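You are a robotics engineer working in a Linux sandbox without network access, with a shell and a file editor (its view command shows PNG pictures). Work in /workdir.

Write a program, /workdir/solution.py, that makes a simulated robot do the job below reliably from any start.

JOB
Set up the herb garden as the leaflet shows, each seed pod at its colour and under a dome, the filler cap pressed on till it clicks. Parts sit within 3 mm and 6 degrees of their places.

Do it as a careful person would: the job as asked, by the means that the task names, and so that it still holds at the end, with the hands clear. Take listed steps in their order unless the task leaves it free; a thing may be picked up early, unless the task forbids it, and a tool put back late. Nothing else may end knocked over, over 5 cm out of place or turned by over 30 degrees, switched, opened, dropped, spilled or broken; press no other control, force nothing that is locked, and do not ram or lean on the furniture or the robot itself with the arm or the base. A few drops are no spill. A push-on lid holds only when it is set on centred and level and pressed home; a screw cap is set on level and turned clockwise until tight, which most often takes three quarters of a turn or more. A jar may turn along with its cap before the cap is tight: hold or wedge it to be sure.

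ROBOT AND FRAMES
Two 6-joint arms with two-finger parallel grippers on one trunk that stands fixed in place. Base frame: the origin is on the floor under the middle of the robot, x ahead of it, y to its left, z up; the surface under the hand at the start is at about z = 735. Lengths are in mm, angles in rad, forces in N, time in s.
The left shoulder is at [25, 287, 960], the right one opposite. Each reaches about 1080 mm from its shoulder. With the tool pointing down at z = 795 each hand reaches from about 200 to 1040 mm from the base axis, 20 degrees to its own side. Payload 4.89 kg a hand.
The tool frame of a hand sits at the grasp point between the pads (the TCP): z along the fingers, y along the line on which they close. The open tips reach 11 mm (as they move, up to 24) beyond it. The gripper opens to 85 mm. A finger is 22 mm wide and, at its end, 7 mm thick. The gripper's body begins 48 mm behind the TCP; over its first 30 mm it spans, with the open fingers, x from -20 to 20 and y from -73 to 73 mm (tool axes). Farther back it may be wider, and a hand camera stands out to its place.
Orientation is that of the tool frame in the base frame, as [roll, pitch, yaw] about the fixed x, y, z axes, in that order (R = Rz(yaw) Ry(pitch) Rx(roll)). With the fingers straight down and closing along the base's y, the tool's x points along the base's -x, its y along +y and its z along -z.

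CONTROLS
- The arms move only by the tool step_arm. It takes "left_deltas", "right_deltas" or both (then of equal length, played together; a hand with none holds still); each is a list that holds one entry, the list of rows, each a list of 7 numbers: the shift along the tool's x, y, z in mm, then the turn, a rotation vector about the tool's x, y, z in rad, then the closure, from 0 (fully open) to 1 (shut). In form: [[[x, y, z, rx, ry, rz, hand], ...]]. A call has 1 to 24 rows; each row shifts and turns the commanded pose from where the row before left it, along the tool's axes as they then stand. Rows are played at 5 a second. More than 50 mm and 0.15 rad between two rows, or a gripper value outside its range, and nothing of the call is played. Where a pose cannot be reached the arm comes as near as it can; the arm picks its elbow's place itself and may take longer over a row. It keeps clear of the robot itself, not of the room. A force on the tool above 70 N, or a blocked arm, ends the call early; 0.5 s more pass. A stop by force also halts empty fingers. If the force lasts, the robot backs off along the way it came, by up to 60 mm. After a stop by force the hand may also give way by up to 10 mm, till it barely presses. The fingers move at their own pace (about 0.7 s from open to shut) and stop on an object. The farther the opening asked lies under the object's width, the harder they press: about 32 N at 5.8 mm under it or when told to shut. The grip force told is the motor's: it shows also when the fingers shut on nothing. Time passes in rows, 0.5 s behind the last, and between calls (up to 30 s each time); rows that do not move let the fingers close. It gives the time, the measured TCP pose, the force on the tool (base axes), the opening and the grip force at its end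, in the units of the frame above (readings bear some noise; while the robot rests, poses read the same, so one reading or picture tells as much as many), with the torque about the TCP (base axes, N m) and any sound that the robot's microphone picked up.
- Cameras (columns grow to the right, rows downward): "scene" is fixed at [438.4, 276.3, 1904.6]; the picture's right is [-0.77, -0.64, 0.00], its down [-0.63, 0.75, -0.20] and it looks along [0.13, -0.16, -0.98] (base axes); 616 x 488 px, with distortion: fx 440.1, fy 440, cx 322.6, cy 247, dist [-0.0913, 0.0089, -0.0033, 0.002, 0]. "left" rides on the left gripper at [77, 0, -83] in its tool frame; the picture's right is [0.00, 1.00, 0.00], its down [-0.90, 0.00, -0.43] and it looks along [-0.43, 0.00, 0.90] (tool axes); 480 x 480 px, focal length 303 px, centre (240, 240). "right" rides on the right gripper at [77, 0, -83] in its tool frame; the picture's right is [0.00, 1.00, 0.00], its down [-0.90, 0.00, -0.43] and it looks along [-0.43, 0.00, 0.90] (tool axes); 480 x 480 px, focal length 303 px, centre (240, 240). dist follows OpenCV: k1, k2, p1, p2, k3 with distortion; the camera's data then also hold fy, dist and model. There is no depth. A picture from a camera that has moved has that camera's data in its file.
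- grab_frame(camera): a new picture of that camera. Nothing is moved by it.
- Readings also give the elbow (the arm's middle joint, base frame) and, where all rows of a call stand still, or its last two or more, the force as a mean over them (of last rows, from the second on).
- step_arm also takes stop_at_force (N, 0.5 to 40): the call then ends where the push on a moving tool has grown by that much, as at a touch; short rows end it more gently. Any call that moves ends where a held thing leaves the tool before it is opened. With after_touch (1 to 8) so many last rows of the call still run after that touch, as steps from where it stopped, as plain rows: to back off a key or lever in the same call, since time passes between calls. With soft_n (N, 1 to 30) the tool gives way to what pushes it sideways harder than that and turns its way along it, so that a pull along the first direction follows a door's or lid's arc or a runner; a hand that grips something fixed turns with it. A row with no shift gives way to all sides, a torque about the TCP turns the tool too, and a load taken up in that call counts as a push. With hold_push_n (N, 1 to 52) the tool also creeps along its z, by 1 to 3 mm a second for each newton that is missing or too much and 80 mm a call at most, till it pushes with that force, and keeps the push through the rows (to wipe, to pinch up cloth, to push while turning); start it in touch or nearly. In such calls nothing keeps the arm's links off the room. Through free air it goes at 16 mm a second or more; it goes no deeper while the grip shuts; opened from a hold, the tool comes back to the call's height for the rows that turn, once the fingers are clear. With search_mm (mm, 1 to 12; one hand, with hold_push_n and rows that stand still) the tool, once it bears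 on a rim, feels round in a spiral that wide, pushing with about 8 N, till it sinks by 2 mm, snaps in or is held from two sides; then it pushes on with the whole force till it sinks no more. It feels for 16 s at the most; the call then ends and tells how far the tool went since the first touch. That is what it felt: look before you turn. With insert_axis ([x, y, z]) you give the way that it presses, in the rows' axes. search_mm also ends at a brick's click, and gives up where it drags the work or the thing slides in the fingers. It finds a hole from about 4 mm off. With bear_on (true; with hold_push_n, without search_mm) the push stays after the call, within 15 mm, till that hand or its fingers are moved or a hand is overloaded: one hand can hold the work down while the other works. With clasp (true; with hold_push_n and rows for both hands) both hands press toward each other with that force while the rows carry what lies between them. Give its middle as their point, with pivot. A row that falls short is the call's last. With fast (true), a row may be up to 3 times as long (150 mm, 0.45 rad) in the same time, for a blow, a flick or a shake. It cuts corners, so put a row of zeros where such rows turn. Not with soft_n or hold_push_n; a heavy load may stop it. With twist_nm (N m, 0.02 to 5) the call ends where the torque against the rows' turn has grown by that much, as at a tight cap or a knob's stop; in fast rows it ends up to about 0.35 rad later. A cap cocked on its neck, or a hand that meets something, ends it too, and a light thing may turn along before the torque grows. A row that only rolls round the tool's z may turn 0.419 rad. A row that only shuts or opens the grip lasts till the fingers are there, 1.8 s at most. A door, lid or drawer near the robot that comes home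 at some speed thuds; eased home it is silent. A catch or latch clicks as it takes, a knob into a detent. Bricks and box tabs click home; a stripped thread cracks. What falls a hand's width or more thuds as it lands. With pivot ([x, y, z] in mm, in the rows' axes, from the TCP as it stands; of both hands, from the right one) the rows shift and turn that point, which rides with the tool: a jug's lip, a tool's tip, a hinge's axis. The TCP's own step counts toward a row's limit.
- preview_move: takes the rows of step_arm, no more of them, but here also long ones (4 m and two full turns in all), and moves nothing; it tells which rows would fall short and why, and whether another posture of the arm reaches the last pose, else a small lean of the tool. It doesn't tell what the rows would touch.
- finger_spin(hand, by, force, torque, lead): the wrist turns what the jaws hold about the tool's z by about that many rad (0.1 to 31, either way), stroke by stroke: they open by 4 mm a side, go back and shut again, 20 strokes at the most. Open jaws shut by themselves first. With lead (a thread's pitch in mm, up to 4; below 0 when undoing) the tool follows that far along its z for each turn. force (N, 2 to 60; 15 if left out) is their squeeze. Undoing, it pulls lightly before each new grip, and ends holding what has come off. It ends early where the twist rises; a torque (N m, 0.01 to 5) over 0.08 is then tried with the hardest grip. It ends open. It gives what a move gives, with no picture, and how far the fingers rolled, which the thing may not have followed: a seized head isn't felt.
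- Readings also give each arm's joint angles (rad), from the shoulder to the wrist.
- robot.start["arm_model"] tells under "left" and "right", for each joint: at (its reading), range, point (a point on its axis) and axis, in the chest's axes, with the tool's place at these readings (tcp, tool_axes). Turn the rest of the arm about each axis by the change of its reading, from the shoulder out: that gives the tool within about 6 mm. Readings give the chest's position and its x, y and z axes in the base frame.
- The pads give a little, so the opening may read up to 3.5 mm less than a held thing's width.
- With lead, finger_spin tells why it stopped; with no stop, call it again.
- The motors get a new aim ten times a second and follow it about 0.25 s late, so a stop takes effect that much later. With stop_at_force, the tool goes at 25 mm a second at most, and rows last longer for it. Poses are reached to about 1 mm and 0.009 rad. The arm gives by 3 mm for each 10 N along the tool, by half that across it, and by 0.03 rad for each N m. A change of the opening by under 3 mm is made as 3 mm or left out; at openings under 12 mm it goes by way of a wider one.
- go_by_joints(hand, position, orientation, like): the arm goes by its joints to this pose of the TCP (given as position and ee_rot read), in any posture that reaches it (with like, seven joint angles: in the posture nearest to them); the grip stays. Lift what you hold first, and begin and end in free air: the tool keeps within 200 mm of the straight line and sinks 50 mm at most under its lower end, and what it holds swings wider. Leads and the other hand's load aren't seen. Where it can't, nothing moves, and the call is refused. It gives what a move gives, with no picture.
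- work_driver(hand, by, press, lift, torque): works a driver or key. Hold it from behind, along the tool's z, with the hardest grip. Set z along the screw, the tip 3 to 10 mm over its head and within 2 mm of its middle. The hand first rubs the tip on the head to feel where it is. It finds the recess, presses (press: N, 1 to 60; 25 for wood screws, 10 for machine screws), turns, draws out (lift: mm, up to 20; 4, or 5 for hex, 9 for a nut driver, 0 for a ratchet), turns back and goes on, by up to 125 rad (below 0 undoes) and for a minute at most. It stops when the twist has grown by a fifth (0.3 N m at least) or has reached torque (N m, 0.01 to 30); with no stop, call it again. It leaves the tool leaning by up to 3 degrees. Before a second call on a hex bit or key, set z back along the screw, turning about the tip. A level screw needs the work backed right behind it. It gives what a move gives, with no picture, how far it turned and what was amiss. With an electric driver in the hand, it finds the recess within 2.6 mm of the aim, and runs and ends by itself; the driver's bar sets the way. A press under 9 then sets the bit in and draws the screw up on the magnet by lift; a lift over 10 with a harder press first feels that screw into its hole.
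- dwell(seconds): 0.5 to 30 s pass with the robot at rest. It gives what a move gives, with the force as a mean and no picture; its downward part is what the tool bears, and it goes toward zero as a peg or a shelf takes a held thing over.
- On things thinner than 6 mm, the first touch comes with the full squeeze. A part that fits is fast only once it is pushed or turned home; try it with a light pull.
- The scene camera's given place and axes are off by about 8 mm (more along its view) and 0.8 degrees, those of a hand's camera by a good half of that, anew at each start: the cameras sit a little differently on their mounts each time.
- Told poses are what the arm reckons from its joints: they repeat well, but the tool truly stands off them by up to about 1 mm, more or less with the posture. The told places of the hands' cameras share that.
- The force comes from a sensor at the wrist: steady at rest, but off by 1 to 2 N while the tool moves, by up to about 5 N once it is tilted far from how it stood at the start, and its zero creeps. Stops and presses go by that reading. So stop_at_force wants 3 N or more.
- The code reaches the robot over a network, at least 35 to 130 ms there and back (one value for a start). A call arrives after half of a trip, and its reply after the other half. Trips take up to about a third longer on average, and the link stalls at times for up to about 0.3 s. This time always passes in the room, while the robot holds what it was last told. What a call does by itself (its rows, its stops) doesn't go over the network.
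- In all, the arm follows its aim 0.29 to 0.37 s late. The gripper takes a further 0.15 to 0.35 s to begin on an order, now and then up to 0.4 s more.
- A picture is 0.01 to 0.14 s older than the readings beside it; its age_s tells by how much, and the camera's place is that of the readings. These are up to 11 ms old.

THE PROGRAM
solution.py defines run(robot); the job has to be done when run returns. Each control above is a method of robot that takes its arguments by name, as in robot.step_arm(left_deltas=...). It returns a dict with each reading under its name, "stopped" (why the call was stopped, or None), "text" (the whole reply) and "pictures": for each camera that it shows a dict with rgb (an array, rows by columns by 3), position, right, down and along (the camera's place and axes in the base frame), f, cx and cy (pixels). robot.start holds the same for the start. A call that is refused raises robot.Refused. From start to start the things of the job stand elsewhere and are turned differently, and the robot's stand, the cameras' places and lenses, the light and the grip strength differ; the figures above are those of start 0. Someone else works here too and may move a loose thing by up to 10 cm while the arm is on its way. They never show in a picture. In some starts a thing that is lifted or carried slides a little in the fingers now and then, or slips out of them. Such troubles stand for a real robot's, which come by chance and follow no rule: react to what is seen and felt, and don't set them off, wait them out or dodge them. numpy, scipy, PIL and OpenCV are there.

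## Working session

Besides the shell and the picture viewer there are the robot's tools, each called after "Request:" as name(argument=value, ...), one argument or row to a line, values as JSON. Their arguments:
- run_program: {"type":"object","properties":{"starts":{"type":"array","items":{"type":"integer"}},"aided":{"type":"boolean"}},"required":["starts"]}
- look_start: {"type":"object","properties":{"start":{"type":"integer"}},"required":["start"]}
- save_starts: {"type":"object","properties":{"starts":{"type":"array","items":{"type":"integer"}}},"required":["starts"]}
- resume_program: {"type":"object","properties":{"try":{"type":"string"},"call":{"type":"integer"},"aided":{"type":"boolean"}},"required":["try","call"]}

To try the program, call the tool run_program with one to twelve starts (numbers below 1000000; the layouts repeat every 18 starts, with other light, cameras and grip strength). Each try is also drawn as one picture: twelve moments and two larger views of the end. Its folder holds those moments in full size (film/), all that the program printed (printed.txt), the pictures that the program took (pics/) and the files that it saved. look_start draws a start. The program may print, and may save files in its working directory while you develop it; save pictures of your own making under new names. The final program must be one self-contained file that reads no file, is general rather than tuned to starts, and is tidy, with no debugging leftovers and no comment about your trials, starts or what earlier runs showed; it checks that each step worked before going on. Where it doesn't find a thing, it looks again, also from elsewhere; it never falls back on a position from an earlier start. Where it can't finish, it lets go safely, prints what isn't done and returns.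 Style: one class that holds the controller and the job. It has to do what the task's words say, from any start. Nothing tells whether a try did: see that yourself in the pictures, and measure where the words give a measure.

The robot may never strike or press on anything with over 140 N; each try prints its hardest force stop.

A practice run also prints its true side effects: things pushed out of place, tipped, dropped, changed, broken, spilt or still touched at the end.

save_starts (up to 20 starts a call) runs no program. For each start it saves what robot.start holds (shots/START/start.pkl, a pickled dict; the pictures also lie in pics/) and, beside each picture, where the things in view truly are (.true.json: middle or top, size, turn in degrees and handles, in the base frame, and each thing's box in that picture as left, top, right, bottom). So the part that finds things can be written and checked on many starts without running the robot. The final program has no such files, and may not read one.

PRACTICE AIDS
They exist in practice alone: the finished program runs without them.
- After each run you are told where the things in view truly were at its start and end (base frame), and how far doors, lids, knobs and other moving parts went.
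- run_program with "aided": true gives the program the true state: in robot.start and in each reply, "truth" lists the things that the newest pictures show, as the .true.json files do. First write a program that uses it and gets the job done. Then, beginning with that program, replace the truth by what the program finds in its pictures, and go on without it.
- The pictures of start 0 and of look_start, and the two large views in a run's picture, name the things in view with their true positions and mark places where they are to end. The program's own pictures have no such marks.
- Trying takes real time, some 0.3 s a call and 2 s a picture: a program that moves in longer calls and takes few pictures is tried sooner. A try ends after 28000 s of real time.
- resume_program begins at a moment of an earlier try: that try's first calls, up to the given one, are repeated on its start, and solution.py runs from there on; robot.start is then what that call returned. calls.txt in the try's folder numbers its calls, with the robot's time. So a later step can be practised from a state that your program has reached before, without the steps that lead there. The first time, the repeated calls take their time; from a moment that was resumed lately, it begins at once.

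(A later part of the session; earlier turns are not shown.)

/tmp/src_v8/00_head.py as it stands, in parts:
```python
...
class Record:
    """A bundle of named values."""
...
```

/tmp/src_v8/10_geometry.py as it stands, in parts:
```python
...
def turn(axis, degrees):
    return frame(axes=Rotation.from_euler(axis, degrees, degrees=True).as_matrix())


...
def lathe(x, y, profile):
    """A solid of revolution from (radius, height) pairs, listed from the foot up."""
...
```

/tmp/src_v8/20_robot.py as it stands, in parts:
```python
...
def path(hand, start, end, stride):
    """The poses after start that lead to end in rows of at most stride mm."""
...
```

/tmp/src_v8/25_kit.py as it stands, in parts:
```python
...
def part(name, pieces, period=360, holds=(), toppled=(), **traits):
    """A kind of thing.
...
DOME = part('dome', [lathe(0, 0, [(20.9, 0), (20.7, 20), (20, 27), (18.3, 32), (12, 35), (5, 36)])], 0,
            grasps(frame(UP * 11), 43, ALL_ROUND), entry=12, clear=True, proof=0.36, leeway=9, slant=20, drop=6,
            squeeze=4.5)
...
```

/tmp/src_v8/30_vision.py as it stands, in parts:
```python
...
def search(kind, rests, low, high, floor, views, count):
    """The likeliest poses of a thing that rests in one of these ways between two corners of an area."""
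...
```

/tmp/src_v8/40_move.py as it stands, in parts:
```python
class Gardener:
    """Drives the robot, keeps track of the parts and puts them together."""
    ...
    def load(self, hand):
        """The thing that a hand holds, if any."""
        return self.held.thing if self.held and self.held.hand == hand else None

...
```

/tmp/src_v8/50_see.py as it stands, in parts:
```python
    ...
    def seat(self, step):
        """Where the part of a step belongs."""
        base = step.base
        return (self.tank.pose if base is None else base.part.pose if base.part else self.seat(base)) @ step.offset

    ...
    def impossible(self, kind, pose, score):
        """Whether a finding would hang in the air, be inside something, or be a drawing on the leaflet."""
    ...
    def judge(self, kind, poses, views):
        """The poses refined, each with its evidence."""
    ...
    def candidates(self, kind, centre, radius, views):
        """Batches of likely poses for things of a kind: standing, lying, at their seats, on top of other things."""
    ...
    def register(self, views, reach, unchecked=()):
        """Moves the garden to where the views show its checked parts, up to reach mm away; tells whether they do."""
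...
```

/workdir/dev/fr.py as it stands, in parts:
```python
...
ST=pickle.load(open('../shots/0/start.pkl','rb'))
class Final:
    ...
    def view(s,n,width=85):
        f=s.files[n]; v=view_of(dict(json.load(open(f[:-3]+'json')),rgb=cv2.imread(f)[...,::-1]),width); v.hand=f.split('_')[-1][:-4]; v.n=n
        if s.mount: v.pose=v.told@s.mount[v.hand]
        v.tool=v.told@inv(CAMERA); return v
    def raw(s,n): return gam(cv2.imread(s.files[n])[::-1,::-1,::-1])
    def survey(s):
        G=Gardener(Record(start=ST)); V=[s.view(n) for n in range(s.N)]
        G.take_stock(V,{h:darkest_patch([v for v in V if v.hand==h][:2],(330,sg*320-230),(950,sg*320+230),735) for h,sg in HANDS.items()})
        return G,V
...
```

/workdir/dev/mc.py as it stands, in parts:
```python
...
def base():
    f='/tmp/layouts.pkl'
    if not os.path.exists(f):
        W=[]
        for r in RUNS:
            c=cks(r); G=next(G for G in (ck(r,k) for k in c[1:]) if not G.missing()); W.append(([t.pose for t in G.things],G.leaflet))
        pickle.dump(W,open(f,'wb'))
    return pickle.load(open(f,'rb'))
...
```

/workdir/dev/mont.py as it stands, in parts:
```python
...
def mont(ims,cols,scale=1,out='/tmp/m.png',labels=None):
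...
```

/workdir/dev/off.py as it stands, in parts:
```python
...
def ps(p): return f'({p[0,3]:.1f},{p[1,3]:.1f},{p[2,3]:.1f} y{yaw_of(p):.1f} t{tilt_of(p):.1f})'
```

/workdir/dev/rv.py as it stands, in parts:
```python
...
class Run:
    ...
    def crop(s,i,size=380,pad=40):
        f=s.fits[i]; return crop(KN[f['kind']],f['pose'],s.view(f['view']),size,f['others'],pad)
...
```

Request:
run_program(
  starts=[69,70,71,72,73,74,75,76,77,78],
)

```text
start 69: the program ran to its end; ended at 1088 s after 512 calls; force stops 0; side effects: none; picture: runs/036_start69/film.png
truly, at the start (base frame, mm): herb garden tank middle [435.0, -63.0, 773.0], turned -81.0 degrees; water pump middle [303.0, 237.0, 761.0], turned -77.0 degrees; planting deck middle [536.0, 263.0, 751.0], turned -89.0 degrees; net pot middle [369.0, 380.0, 765.0], turned -168.0 degrees; basil seed pod middle [413.0, -418.0, 769.0], turned -91.0 degrees; sprouting dome middle [353.0, -259.0, 757.0], turned -91.0 degrees; net pot middle [419.0, 314.0, 765.0], turned -89.0 degrees; chives seed pod middle [415.0, -260.0, 769.0], turned -91.0 degrees; sprouting dome middle [317.0, -311.0, 757.0], turned -91.0 degrees; net pot middle [357.0, 243.0, 765.0], turned 4.0 degrees; dill seed pod middle [414.0, -366.0, 769.0], turned -91.0 degrees; sprouting dome middle [352.0, -365.0, 757.0], turned -91.0 degrees; net pot middle [420.0, 208.0, 765.0], turned -89.0 degrees; mint seed pod middle [413.0, -471.0, 769.0], turned -91.0 degrees; sprouting dome middle [315.0, -417.0, 757.0], turned -91.0 degrees; net pot middle [421.0, 155.0, 765.0], turned -89.0 degrees
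truly, at the end (base frame, mm): herb garden tank middle [435.0, -63.0, 773.0], turned -81.0 degrees; planting deck middle [421.0, -66.0, 817.0], turned -81.0 degrees; net pot middle [418.0, -116.0, 797.0], turned 137.0 degrees; basil seed pod middle [394.0, 29.0, 805.0], turned -6.0 degrees; sprouting dome middle [375.0, -317.0, 762.0], turned 95.0 degrees; net pot middle [409.0, -67.0, 797.0], turned -108.0 degrees; chives seed pod middle [402.0, -20.0, 805.0], turned -24.0 degrees; sprouting dome middle [402.0, -21.0, 829.0], turned -23.0 degrees; net pot middle [402.0, -21.0, 797.0], turned -32.0 degrees; dill seed pod middle [410.0, -68.0, 805.0], turned -128.0 degrees; sprouting dome middle [410.0, -68.0, 829.0], turned -128.0 degrees; net pot middle [395.0, 27.0, 797.0], turned -95.0 degrees; mint seed pod middle [417.0, -115.0, 805.0], turned 23.0 degrees; sprouting dome middle [395.0, 28.0, 829.0], turned -8.0 degrees; net pot middle [424.0, -163.0, 797.0], turned -139.0 degrees; chilli seed pod middle [423.0, -163.0, 805.0], turned -23.0 degrees
Stopped: the dome is not where it was. Not done: dome, lamp post, lamp hood

start 70: the program ran to its end; ended at 1120 s after 519 calls; force stops 0; side effects: none; picture: runs/036_start70/film.png
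truly, at the start (base frame, mm): herb garden tank middle [415.0, 91.0, 773.0], turned 101.0 degrees; water pump middle [383.0, 414.0, 761.0], turned 13.0 degrees; planting deck middle [554.0, 425.0, 751.0], turned -82.0 degrees; net pot middle [424.0, 513.0, 765.0], turned -82.0 degrees; basil seed pod middle [428.0, -277.0, 769.0], turned -90.0 degrees; sprouting dome middle [365.0, -119.0, 757.0], turned -90.0 degrees; net pot middle [322.0, 414.0, 765.0], turned 138.0 degrees; chives seed pod middle [427.0, -119.0, 769.0], turned -90.0 degrees; sprouting dome middle [330.0, -172.0, 757.0], turned -90.0 degrees; net pot middle [362.0, 503.0, 765.0], turned 134.0 degrees; dill seed pod middle [428.0, -224.0, 769.0], turned -90.0 degrees; sprouting dome middle [366.0, -225.0, 757.0], turned -90.0 degrees; net pot middle [446.0, 356.0, 765.0], turned -82.0 degrees; mint seed pod middle [460.0, -319.0, 769.0], turned -36.0 degrees; sprouting dome middle [330.0, -278.0, 757.0], turned -90.0 degrees; net pot middle [453.0, 304.0, 765.0], turned -82.0 degrees
truly, at the end (base frame, mm): herb garden tank middle [415.0, 92.0, 773.0], turned 101.0 degrees; planting deck middle [428.0, 94.0, 817.0], turned 101.0 degrees; net pot middle [449.0, 48.0, 797.0], turned -161.0 degrees; basil seed pod middle [459.0, 2.0, 805.0], turned -20.0 degrees; sprouting dome middle [449.0, 47.0, 829.0], turned -34.0 degrees; net pot middle [421.0, 190.0, 797.0], turned 2.0 degrees; chives seed pod middle [449.0, 48.0, 805.0], turned -64.0 degrees; sprouting dome middle [440.0, 97.0, 829.0], turned -109.0 degrees; net pot middle [430.0, 144.0, 797.0], turned 29.0 degrees; dill seed pod middle [439.0, 97.0, 805.0], turned -33.0 degrees; sprouting dome middle [421.0, 189.0, 829.0], turned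 -15.0 degrees; net pot middle [440.0, 96.0, 797.0], turned -39.0 degrees; mint seed pod middle [430.0, 142.0, 805.0], turned 35.0 degrees; sprouting dome middle [431.0, 144.0, 829.0], turned -2.0 degrees; net pot middle [458.0, 1.0, 797.0], turned -141.0 degrees; chilli seed pod middle [421.0, 190.0, 805.0], turned -34.0 degrees
The herb garden is set up.

start 71: the program ran to its end; ended at 866 s after 416 calls; force stops 0; side effects: none; picture: runs/036_start71/film.png
truly, at the start (base frame, mm): herb garden tank middle [715.0, 25.0, 773.0], turned -88.0 degrees; water pump middle [546.0, 406.0, 761.0], turned 77.0 degrees; planting deck middle [774.0, 366.0, 751.0], turned -90.0 degrees; net pot middle [656.0, 471.0, 765.0], turned -90.0 degrees; basil seed pod middle [633.0, -324.0, 769.0], turned 102.0 degrees; sprouting dome middle [607.0, -167.0, 757.0], turned -90.0 degrees; net pot middle [657.0, 418.0, 765.0], turned -90.0 degrees; chives seed pod middle [669.0, -167.0, 769.0], turned -90.0 degrees; sprouting dome middle [571.0, -219.0, 757.0], turned -90.0 degrees; net pot middle [657.0, 365.0, 765.0], turned -90.0 degrees; dill seed pod middle [669.0, -272.0, 769.0], turned -90.0 degrees; sprouting dome middle [607.0, -272.0, 757.0], turned -90.0 degrees; net pot middle [657.0, 313.0, 765.0], turned -90.0 degrees; mint seed pod middle [758.0, -424.0, 765.0], turned 81.0 degrees; sprouting dome middle [571.0, -325.0, 757.0], turned -90.0 degrees; net pot middle [563.0, 254.0, 765.0], turned -74.0 degrees
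truly, at the end (base frame, mm): herb garden tank middle [715.0, 25.0, 773.0], turned -88.0 degrees; planting deck middle [702.0, 24.0, 817.0], turned -88.0 degrees; net pot middle [692.0, -73.0, 797.0], turned 149.0 degrees; basil seed pod middle [686.0, 119.0, 805.0], turned 163.0 degrees; sprouting dome middle [691.0, -26.0, 829.0], turned -32.0 degrees; net pot middle [690.0, 23.0, 797.0], turned -161.0 degrees; chives seed pod middle [689.0, 72.0, 805.0], turned -29.0 degrees; sprouting dome middle [687.0, 118.0, 829.0], turned -29.0 degrees; net pot middle [691.0, -25.0, 797.0], turned 155.0 degrees; dill seed pod middle [691.0, 23.0, 805.0], turned -43.0 degrees; sprouting dome middle [690.0, 23.0, 829.0], turned -45.0 degrees; net pot middle [687.0, 119.0, 797.0], turned -159.0 degrees; mint seed pod middle [691.0, -25.0, 805.0], turned 156.0 degrees; sprouting dome middle [688.0, 71.0, 829.0], turned -12.0 degrees; net pot middle [688.0, 71.0, 797.0], turned -131.0 degrees; chilli seed pod middle [692.0, -73.0, 805.0], turned -26.0 degrees
The herb garden is set up.

start 72: the program ran to its end; ended at 854 s after 430 calls; force stops 0; side effects: none; picture: runs/036_start72/film.png
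truly, at the start (base frame, mm): herb garden tank middle [660.0, 19.0, 773.0], turned -10.0 degrees; water pump middle [624.0, 420.0, 761.0], turned 112.0 degrees; planting deck middle [787.0, 361.0, 751.0], turned -84.0 degrees; net pot middle [660.0, 455.0, 765.0], turned -84.0 degrees; basil seed pod middle [663.0, -324.0, 769.0], turned -92.0 degrees; sprouting dome middle [608.0, -163.0, 757.0], turned -92.0 degrees; net pot middle [666.0, 402.0, 765.0], turned -84.0 degrees; chives seed pod middle [670.0, -166.0, 769.0], turned -92.0 degrees; sprouting dome middle [570.0, -215.0, 757.0], turned -92.0 degrees; net pot middle [671.0, 350.0, 765.0], turned -84.0 degrees; dill seed pod middle [665.0, -272.0, 769.0], turned -92.0 degrees; sprouting dome middle [603.0, -269.0, 757.0], turned -92.0 degrees; net pot middle [676.0, 297.0, 765.0], turned -84.0 degrees; mint seed pod middle [661.0, -377.0, 769.0], turned -92.0 degrees; sprouting dome middle [565.0, -320.0, 757.0], turned -92.0 degrees; net pot middle [681.0, 244.0, 765.0], turned -84.0 degrees
truly, at the end (base frame, mm): herb garden tank middle [660.0, 18.0, 773.0], turned -10.0 degrees; planting deck middle [658.0, 5.0, 817.0], turned -10.0 degrees; net pot middle [704.0, -15.0, 797.0], turned -106.0 degrees; basil seed pod middle [562.0, 10.0, 805.0], turned -72.0 degrees; sprouting dome middle [657.0, -7.0, 829.0], turned -71.0 degrees; net pot middle [657.0, -7.0, 797.0], turned 145.0 degrees; chives seed pod middle [610.0, 0.0, 805.0], turned -71.0 degrees; sprouting dome middle [703.0, -15.0, 829.0], turned -86.0 degrees; net pot middle [609.0, 1.0, 797.0], turned -46.0 degrees; dill seed pod middle [657.0, -7.0, 805.0], turned -57.0 degrees; sprouting dome middle [751.0, -23.0, 829.0], turned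 -84.0 degrees; net pot middle [562.0, 9.0, 797.0], turned -45.0 degrees; mint seed pod middle [705.0, -14.0, 805.0], turned -72.0 degrees; sprouting dome middle [563.0, 10.0, 829.0], turned -88.0 degrees; net pot middle [752.0, -23.0, 797.0], turned -95.0 degrees; chilli seed pod middle [752.0, -22.0, 805.0], turned -71.0 degrees
The herb garden is set up.

start 73: the program ran to its end; ended at 911 s after 427 calls; force stops 0; side effects: none; picture: runs/036_start73/film.png
truly, at the start (base frame, mm): herb garden tank middle [699.0, -8.0, 773.0], turned 173.0 degrees; water pump middle [638.0, 356.0, 761.0], turned -4.0 degrees; planting deck middle [849.0, 304.0, 751.0], turned -91.0 degrees; net pot middle [735.0, 412.0, 765.0], turned -91.0 degrees; basil seed pod middle [722.0, -385.0, 769.0], turned -88.0 degrees; sprouting dome middle [654.0, -230.0, 757.0], turned -88.0 degrees; net pot middle [734.0, 360.0, 765.0], turned -91.0 degrees; chives seed pod middle [716.0, -227.0, 769.0], turned -88.0 degrees; sprouting dome middle [620.0, -284.0, 757.0], turned -88.0 degrees; net pot middle [732.0, 307.0, 765.0], turned -91.0 degrees; dill seed pod middle [720.0, -333.0, 769.0], turned -88.0 degrees; sprouting dome middle [658.0, -335.0, 757.0], turned -88.0 degrees; net pot middle [618.0, 410.0, 765.0], turned 89.0 degrees; mint seed pod middle [724.0, -438.0, 769.0], turned -88.0 degrees; sprouting dome middle [624.0, -389.0, 757.0], turned -88.0 degrees; net pot middle [730.0, 201.0, 765.0], turned -91.0 degrees
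truly, at the end (base frame, mm): herb garden tank middle [699.0, -8.0, 773.0], turned 173.0 degrees; planting deck middle [701.0, 5.0, 817.0], turned 173.0 degrees; net pot middle [798.0, 5.0, 797.0], turned -115.0 degrees; basil seed pod middle [799.0, 5.0, 805.0], turned -50.0 degrees; sprouting dome middle [703.0, 17.0, 829.0], turned -65.0 degrees; net pot middle [703.0, 17.0, 797.0], turned 141.0 degrees; chives seed pod middle [751.0, 11.0, 805.0], turned -64.0 degrees; sprouting dome middle [797.0, 5.0, 829.0], turned -79.0 degrees; net pot middle [751.0, 11.0, 797.0], turned -129.0 degrees; dill seed pod middle [704.0, 18.0, 805.0], turned -51.0 degrees; sprouting dome middle [608.0, 29.0, 829.0], turned -81.0 degrees; net pot middle [656.0, 24.0, 797.0], turned 68.0 degrees; mint seed pod middle [657.0, 24.0, 805.0], turned -62.0 degrees; sprouting dome middle [751.0, 11.0, 829.0], turned -80.0 degrees; net pot middle [608.0, 29.0, 797.0], turned -98.0 degrees; chilli seed pod middle [608.0, 29.0, 805.0], turned -55.0 degrees
The herb garden is set up.

start 74: the program ran to its end; ended at 885 s after 436 calls; force stops 0; side effects: none; picture: runs/036_start74/film.png
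truly, at the start (base frame, mm): herb garden tank middle [781.0, 80.0, 773.0], turned -89.0 degrees; water pump middle [644.0, 387.0, 761.0], turned -16.0 degrees; planting deck middle [833.0, 377.0, 751.0], turned -91.0 degrees; net pot middle [718.0, 485.0, 765.0], turned -91.0 degrees; basil seed pod middle [709.0, -288.0, 769.0], turned -93.0 degrees; sprouting dome middle [654.0, -127.0, 757.0], turned -93.0 degrees; net pot middle [717.0, 432.0, 765.0], turned -91.0 degrees; chives seed pod middle [716.0, -130.0, 769.0], turned -93.0 degrees; sprouting dome middle [616.0, -178.0, 757.0], turned -93.0 degrees; net pot middle [716.0, 379.0, 765.0], turned -91.0 degrees; dill seed pod middle [712.0, -235.0, 769.0], turned -93.0 degrees; sprouting dome middle [650.0, -232.0, 757.0], turned -93.0 degrees; net pot middle [715.0, 327.0, 765.0], turned -91.0 degrees; mint seed pod middle [707.0, -341.0, 769.0], turned -93.0 degrees; sprouting dome middle [611.0, -283.0, 757.0], turned -93.0 degrees; net pot middle [713.0, 274.0, 765.0], turned -91.0 degrees
truly, at the end (base frame, mm): herb garden tank middle [787.0, 80.0, 773.0], turned -87.0 degrees; planting deck middle [774.0, 79.0, 817.0], turned -87.0 degrees; net pot middle [768.0, -18.0, 797.0], turned -101.0 degrees; basil seed pod middle [756.0, 174.0, 805.0], turned -28.0 degrees; sprouting dome middle [757.0, 173.0, 829.0], turned -30.0 degrees; net pot middle [763.0, 77.0, 797.0], turned 122.0 degrees; chives seed pod middle [760.0, 125.0, 805.0], turned -29.0 degrees; sprouting dome middle [765.0, 28.0, 829.0], turned -30.0 degrees; net pot middle [765.0, 29.0, 797.0], turned 135.0 degrees; dill seed pod middle [763.0, 78.0, 805.0], turned -43.0 degrees; sprouting dome middle [760.0, 125.0, 829.0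], turned -14.0 degrees; net pot middle [757.0, 173.0, 797.0], turned -165.0 degrees; mint seed pod middle [765.0, 30.0, 805.0], turned -29.0 degrees; sprouting dome middle [768.0, -18.0, 829.0], turned -16.0 degrees; net pot middle [760.0, 125.0, 797.0], turned -90.0 degrees; chilli seed pod middle [768.0, -17.0, 805.0], turned -28.0 degrees
The herb garden is set up.

start 75: the program ran to its end; ended at 1044 s after 493 calls; force stops 0; side effects: none; picture: runs/036_start75/film.png
truly, at the start (base frame, mm): herb garden tank middle [433.0, -10.0, 773.0], turned -82.0 degrees; water pump middle [297.0, 339.0, 761.0], turned -70.0 degrees; planting deck middle [527.0, 306.0, 751.0], turned -92.0 degrees; net pot middle [360.0, 439.0, 759.0], turned -126.0 degrees; basil seed pod middle [396.0, -366.0, 769.0], turned -150.0 degrees; sprouting dome middle [372.0, -206.0, 757.0], turned -92.0 degrees; net pot middle [412.0, 363.0, 765.0], turned -92.0 degrees; chives seed pod middle [434.0, -208.0, 769.0], turned -92.0 degrees; sprouting dome middle [334.0, -257.0, 757.0], turned -92.0 degrees; net pot middle [410.0, 311.0, 765.0], turned -92.0 degrees; dill seed pod middle [430.0, -314.0, 769.0], turned -92.0 degrees; sprouting dome middle [368.0, -311.0, 757.0], turned -92.0 degrees; net pot middle [408.0, 258.0, 765.0], turned -92.0 degrees; mint seed pod middle [426.0, -419.0, 769.0], turned -92.0 degrees; sprouting dome middle [330.0, -363.0, 757.0], turned -92.0 degrees; net pot middle [405.0, 205.0, 765.0], turned -92.0 degrees
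truly, at the end (base frame, mm): herb garden tank middle [433.0, -10.0, 773.0], turned -82.0 degrees; planting deck middle [420.0, -12.0, 817.0], turned -82.0 degrees; net pot middle [423.0, -108.0, 797.0], turned 136.0 degrees; basil seed pod middle [394.0, 81.0, 805.0], turned -70.0 degrees; sprouting dome middle [408.0, -14.0, 829.0], turned -66.0 degrees; net pot middle [394.0, 82.0, 797.0], turned -174.0 degrees; chives seed pod middle [401.0, 35.0, 805.0], turned -24.0 degrees; sprouting dome middle [394.0, 82.0, 829.0], turned -24.0 degrees; net pot middle [416.0, -61.0, 797.0], turned 155.0 degrees; dill seed pod middle [409.0, -14.0, 805.0], turned -39.0 degrees; sprouting dome middle [402.0, 35.0, 829.0], turned -7.0 degrees; net pot middle [408.0, -14.0, 797.0], turned -159.0 degrees; mint seed pod middle [415.0, -60.0, 805.0], turned -8.0 degrees; sprouting dome middle [423.0, -108.0, 829.0], turned -10.0 degrees; net pot middle [402.0, 35.0, 797.0], turned -124.0 degrees; chilli seed pod middle [423.0, -108.0, 805.0], turned -24.0 degrees
The herb garden is set up.

start 76: the program ran to its end; ended at 1065 s after 501 calls; force stops 0; side effects: none; picture: runs/036_start76/film.png
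truly, at the start (base frame, mm): herb garden tank middle [617.0, 36.0, 773.0], turned -90.0 degrees; water pump middle [464.0, 372.0, 761.0], turned 6.0 degrees; planting deck middle [691.0, 366.0, 751.0], turned -88.0 degrees; net pot middle [571.0, 468.0, 765.0], turned -88.0 degrees; basil seed pod middle [571.0, -328.0, 769.0], turned -88.0 degrees; sprouting dome middle [503.0, -172.0, 757.0], turned -88.0 degrees; net pot middle [526.0, 452.0, 755.0], turned -16.0 degrees; chives seed pod middle [595.0, -174.0, 769.0], turned -164.0 degrees; sprouting dome middle [469.0, -226.0, 757.0], turned -88.0 degrees; net pot middle [573.0, 362.0, 765.0], turned -89.0 degrees; dill seed pod middle [569.0, -275.0, 769.0], turned -88.0 degrees; sprouting dome middle [507.0, -278.0, 757.0], turned -88.0 degrees; net pot middle [575.0, 310.0, 765.0], turned -88.0 degrees; mint seed pod middle [573.0, -381.0, 769.0], turned -88.0 degrees; sprouting dome middle [473.0, -332.0, 757.0], turned -88.0 degrees; net pot middle [577.0, 257.0, 765.0], turned -88.0 degrees
truly, at the end (base frame, mm): herb garden tank middle [617.0, 36.0, 773.0], turned -90.0 degrees; planting deck middle [604.0, 36.0, 817.0], turned -90.0 degrees; net pot middle [592.0, 35.0, 797.0], turned -119.0 degrees; sprouting dome middle [591.0, 84.0, 829.0], turned -29.0 degrees; net pot middle [593.0, -60.0, 797.0], turned -42.0 degrees; chives seed pod middle [593.0, 84.0, 805.0], turned -117.0 degrees; net pot middle [592.0, 83.0, 797.0], turned 156.0 degrees; dill seed pod middle [592.0, 36.0, 805.0], turned -41.0 degrees; sprouting dome middle [592.0, 35.0, 829.0], turned -42.0 degrees; mint seed pod middle [593.0, -12.0, 805.0], turned -26.0 degrees; sprouting dome middle [593.0, -60.0, 829.0], turned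 -28.0 degrees; net pot middle [593.0, -13.0, 797.0], turned -112.0 degrees; chilli seed pod middle [593.0, -60.0, 805.0], turned -143.0 degrees; sprouting dome middle [593.0, -13.0, 829.0], turned 2.0 degrees; lamp post middle [677.0, 36.0, 857.0], turned 90.0 degrees; grow lamp hood middle [626.0, 36.0, 940.0], turned -90.0 degrees
The herb garden is set up.

start 77: the program ran to its end; ended at 922 s after 429 calls; force stops 0; side effects: none; picture: runs/036_start77/film.png
truly, at the start (base frame, mm): herb garden tank middle [810.0, 33.0, 773.0], turned -89.0 degrees; water pump middle [713.0, 393.0, 761.0], turned 169.0 degrees; planting deck middle [895.0, 358.0, 751.0], turned -84.0 degrees; net pot middle [721.0, 466.0, 765.0], turned -20.0 degrees; basil seed pod middle [772.0, -336.0, 769.0], turned -89.0 degrees; sprouting dome middle [706.0, -179.0, 757.0], turned -89.0 degrees; net pot middle [773.0, 398.0, 765.0], turned -84.0 degrees; chives seed pod middle [768.0, -178.0, 769.0], turned -89.0 degrees; sprouting dome middle [671.0, -232.0, 757.0], turned -89.0 degrees; net pot middle [779.0, 345.0, 765.0], turned -84.0 degrees; dill seed pod middle [770.0, -283.0, 769.0], turned -89.0 degrees; sprouting dome middle [708.0, -284.0, 757.0], turned -89.0 degrees; net pot middle [785.0, 293.0, 765.0], turned -84.0 degrees; mint seed pod middle [773.0, -389.0, 769.0], turned -89.0 degrees; sprouting dome middle [674.0, -338.0, 757.0], turned -89.0 degrees; net pot middle [790.0, 240.0, 765.0], turned -84.0 degrees
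truly, at the end (base frame, mm): herb garden tank middle [810.0, 33.0, 773.0], turned -89.0 degrees; planting deck middle [797.0, 32.0, 817.0], turned -89.0 degrees; net pot middle [786.0, 32.0, 797.0], turned -50.0 degrees; basil seed pod middle [785.0, 128.0, 805.0], turned -28.0 degrees; sprouting dome middle [786.0, -17.0, 829.0], turned -16.0 degrees; net pot middle [786.0, -16.0, 797.0], turned -158.0 degrees; chives seed pod middle [786.0, 80.0, 805.0], turned -28.0 degrees; sprouting dome middle [787.0, 32.0, 829.0], turned -131.0 degrees; net pot middle [785.0, 80.0, 797.0], turned -97.0 degrees; dill seed pod middle [787.0, 31.0, 805.0], turned -43.0 degrees; sprouting dome middle [785.0, 128.0, 829.0], turned -31.0 degrees; net pot middle [784.0, 128.0, 797.0], turned -112.0 degrees; mint seed pod middle [786.0, -15.0, 805.0], turned -29.0 degrees; sprouting dome middle [785.0, 81.0, 829.0], turned 62.0 degrees; net pot middle [786.0, -64.0, 797.0], turned -161.0 degrees; chilli seed pod middle [785.0, -64.0, 805.0], turned -28.0 degrees
The herb garden is set up.

start 78: the program ran to its end; ended at 861 s after 428 calls; force stops 0; side effects: none; picture: runs/036_start78/film.png
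truly, at the start (base frame, mm): herb garden tank middle [608.0, 44.0, 773.0], turned -96.0 degrees; water pump middle [457.0, 339.0, 761.0], turned 91.0 degrees; planting deck middle [686.0, 357.0, 751.0], turned -92.0 degrees; net pot middle [572.0, 466.0, 765.0], turned -92.0 degrees; basil seed pod middle [570.0, -318.0, 769.0], turned -90.0 degrees; sprouting dome middle [508.0, -159.0, 757.0], turned -90.0 degrees; net pot middle [570.0, 413.0, 765.0], turned -92.0 degrees; chives seed pod middle [570.0, -159.0, 769.0], turned -90.0 degrees; sprouting dome middle [472.0, -212.0, 757.0], turned -90.0 degrees; net pot middle [480.0, 399.0, 765.0], turned -75.0 degrees; dill seed pod middle [570.0, -265.0, 769.0], turned -90.0 degrees; sprouting dome middle [508.0, -265.0, 757.0], turned -90.0 degrees; net pot middle [567.0, 308.0, 765.0], turned -92.0 degrees; mint seed pod middle [570.0, -370.0, 769.0], turned -90.0 degrees; sprouting dome middle [472.0, -318.0, 757.0], turned -90.0 degrees; net pot middle [565.0, 255.0, 765.0], turned -92.0 degrees
truly, at the end (base frame, mm): herb garden tank middle [608.0, 44.0, 773.0], turned -96.0 degrees; planting deck middle [595.0, 45.0, 817.0], turned -96.0 degrees; net pot middle [587.0, 94.0, 797.0], turned 143.0 degrees; basil seed pod middle [593.0, 143.0, 805.0], turned -38.0 degrees; sprouting dome middle [579.0, -2.0, 829.0], turned -35.0 degrees; net pot middle [593.0, 142.0, 797.0], turned 172.0 degrees; chives seed pod middle [587.0, 95.0, 805.0], turned -35.0 degrees; sprouting dome middle [593.0, 143.0, 829.0], turned -35.0 degrees; net pot middle [584.0, 46.0, 797.0], turned -168.0 degrees; dill seed pod middle [584.0, 47.0, 805.0], turned -49.0 degrees; sprouting dome middle [587.0, 93.0, 829.0], turned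 -6.0 degrees; net pot middle [579.0, -2.0, 797.0], turned 156.0 degrees; mint seed pod middle [579.0, -2.0, 805.0], turned -35.0 degrees; sprouting dome middle [585.0, 46.0, 829.0], turned -126.0 degrees; net pot middle [573.0, -50.0, 797.0], turned -171.0 degrees; chilli seed pod middle [574.0, -51.0, 805.0], turned -38.0 degrees
The herb garden is set up.
```

```bash
cd /workdir/dev; cat > a.py <<'E'
from fr import *
R=Final('036_start69'); print(len(R.files))
ims=[];L=[]
for n in range(100,len(R.files)):
    f=R.files[n]; c=json.load(open(f[:-3]+'json')); L.append(f"{n}:{np.round(c['position']).astype(int).tolist()}".replace(' ',''))
print(' '.join(L))
E
python a.py
```

```text
179
100:[360,-313,913] 101:[406,-212,1010] 102:[405,-213,1002] 103:[407,-213,1009] 104:[537,-64,1102] 105:[407,-204,1050] 106:[314,-64,1059] 107:[298,-366,932] 108:[298,-365,872] 109:[365,-35,971] 110:[368,-34,963] 111:[366,-34,1004] 112:[265,-325,932] 113:[264,-326,872] 114:[396,-76,972] 115:[397,-75,1004] 116:[300,-273,932] 117:[301,-273,872] 118:[230,-153,1050] 119:[422,-85,1059] 120:[368,-203,1088] 121:[487,-247,1102] 122:[333,-329,1060] 123:[305,-467,932] 124:[304,-468,872] 125:[412,-170,971] 126:[414,-170,963] 127:[412,-169,1004] 128:[284,-416,943] 129:[284,-418,882] 130:[391,-3,981] 131:[392,-4,1015] 132:[349,-219,981] 133:[275,-110,1051] 134:[466,-42,1058] 135:[410,-161,1088] 136:[530,-206,1101] 137:[375,-286,1060] 138:[539,-64,1101] 139:[407,-202,1052] 140:[316,-64,1059] 141:[296,-28,1051] 142:[461,48,1058] 143:[423,-62,1087] 144:[534,-92,1102] 145:[402,-176,1060] 146:[264,-165,1051] 147:[421,-35,1058] 148:[410,-164,1088] 149:[537,-165,1102] 150:[420,-294,1058] 151:[538,-65,1102] 152:[406,-203,1051] 153:[315,-64,1059] 154:[372,-91,983] 155:[264,-165,1051] 156:[421,-35,1059] 157:[410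,-165,1087] 158:[538,-165,1102] 159:[420,-294,1059] 160:[424,-222,996] 161:[273,-218,1051] 162:[377,-43,1059] 163:[410,-169,1087] 164:[531,-125,1102] 165:[465,-287,1059] 166:[376,-92,985] 167:[273,-105,1050] 168:[468,-36,1059] 169:[412,-156,1087] 170:[533,-199,1102] 171:[377,-281,1059] 172:[367,-210,991] 173:[265,-160,1050] 174:[422,-30,1059] 175:[412,-159,1087] 176:[538,-160,1102] 177:[421,-290,1058] 178:[393,-212,999]
```

```bash
cd /workdir/dev; cat > a.py <<'E'
from fr import *
R=Final('036_start69')
N=(116,117,120,122,132,135,136,137,153,176)
mont([R.raw(n) for n in N],5,.72,labels=N)
E
python a.py
```

```text
(no output)
```

View /tmp/m.png

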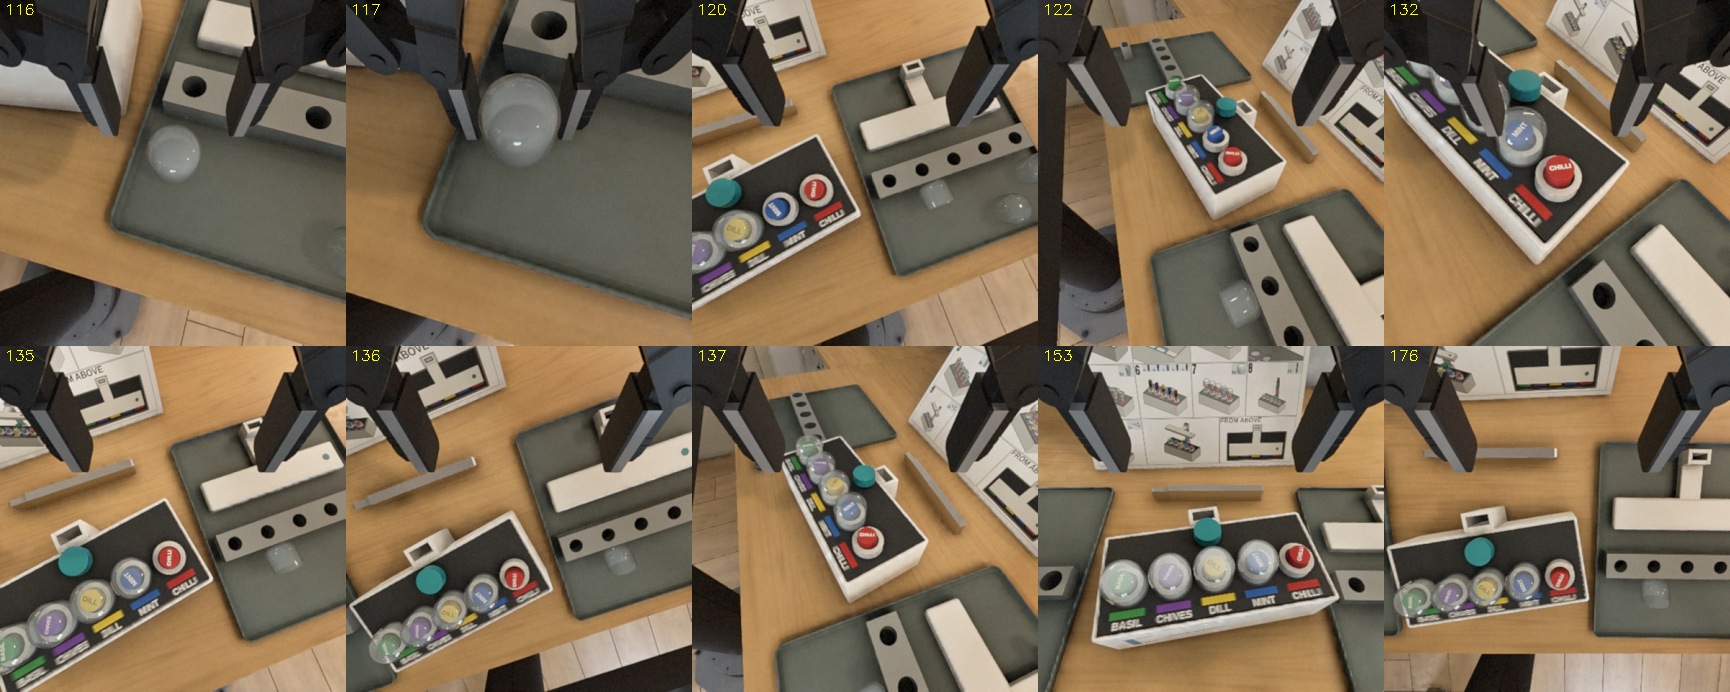

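```bash
cd /workdir/dev; cat > d69.py <<'E'
from fr import *
R=Final('036_start69')
def world(nd):
    f='/tmp/w69.pkl'
    if not os.path.exists(f): pickle.dump([t.pose for t in R.survey()[0].things],open(f,'wb'))
    G=Gardener(Record(start=ST))
    for t,p in zip(G.things,pickle.load(open(f,'rb'))): t.pose=p; t.last_seen=None if p is None else p[:3,3]
    for s,t in list(zip(G.steps,G.things[4:]))[:18]:
        if s.kind is DOME and s.base.offset[0,3]>nd: t.pose=None
        else: s.part=t; t.pose=G.seat(s)
    G.things[-2].pose=None
    return G
if __name__=='__main__':
  for first,nd,c in ((118,10,(375,-205)),(133,60,(420,-165))):
    G=world(nd); V=[R.view(n) for n in range(first,first+5)]; G.register(V,18)
    for b,poses in enumerate(G.candidates(DOME,np.array(c),130,V)):
        F=[f for f in sorted(G.judge(DOME,poses,V),key=lambda f:-f.score) if not G.impossible(DOME,f.pose,f.score) and f.score>.27]
        if F: print(first,b,[(ps(f.pose),round(float(f.score),2)) for f in F[:3]])
    ims=[]
    for tl in (0,90,100,180):
        K=part('d',[lathe(0, 0, [(20.9, 0), (20.7, 20), (20, 27), (18.3, 32), (12, 35), (5, 36)])],0,(),[turn('y',tl)])
        F=sorted(G.judge(DOME,search(DOME,K.lying,np.array([345,-347]),np.array([405,-287]),739,V,4),V),key=lambda f:-f.score)
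        print('  ',tl,[(ps(f.pose),round(float(f.score),2),bool(G.impossible(DOME,f.pose,f.score))) for f in F[:2]])
        if tl==90 and first==118: mont([crop(DOME,F[0].pose,v,300) for v in V],5)
E
python d69.py
```

```text
118 0 [('(375.6,-316.3,739.7 y-0.3 t0.0)', 0.34), ('(369.4,-318.6,739.7 y-0.4 t0.0)', 0.31)]
118 1 [('(426.2,-162.0,814.3 y-80.8 t19.3)', 0.49), ('(419.4,-114.9,814.9 y-78.0 t27.5)', 0.43)]
118 2 [('(373.2,-316.7,756.8 y0.2 t0.0)', 0.34), ('(415.5,-258.3,760.9 y0.3 t0.0)', 0.27)]
118 6 [('(427.4,-163.3,813.2 y0.1 t0.0)', 0.43), ('(421.3,-116.1,812.6 y-0.4 t0.0)', 0.35), ('(419.3,-173.0,808.4 y-0.3 t0.0)', 0.31)]
   0 [('(374.9,-317.0,739.7 y-0.0 t0.0)', 0.35, False), ('(370.6,-318.6,739.7 y1.1 t0.0)', 0.34, False)]
   90 [('(357.4,-320.3,761.3 y53.8 t89.3)', 0.61, False), ('(371.1,-335.2,760.4 y-82.1 t98.8)', 0.44, False)]
   100 [('(357.3,-320.2,761.4 y82.0 t89.6)', 0.61, False), ('(359.0,-329.8,760.7 y12.1 t89.2)', 0.31, False)]
   180 [('(373.2,-313.9,770.3 y104.6 t166.4)', 0.44, False), ('(374.4,-325.8,773.5 y159.6 t174.3)', 0.22, False)]
133 1 [('(426.6,-161.2,812.3 y-79.3 t11.5)', 0.46)]
133 2 [('(416.7,-257.5,760.9 y0.4 t0.0)', 0.3), ('(416.5,-272.5,761.1 y0.8 t0.0)', 0.28)]
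133 6 [('(424.5,-159.9,811.8 y-1.0 t0.0)', 0.44)]
   0 [('(371.8,-317.4,745.0 y0.1 t0.0)', 0.39, False), ('(373.4,-314.7,739.7 y-0.3 t0.0)', 0.29, False)]
   90 [('(358.3,-322.2,758.0 y13.8 t84.5)', 0.57, False), ('(386.8,-319.1,760.1 y34.6 t92.1)', 0.41, False)]
   100 [('(354.7,-318.2,763.9 y-177.7 t96.6)', 0.59, False), ('(369.3,-334.7,765.5 y-87.4 t110.6)', 0.47, False)]
   180 [('(371.8,-316.2,773.5 y-80.6 t172.7)', 0.37, False), ('(374.4,-326.5,768.2 y179.7 t170.3)', 0.25, False)]
```

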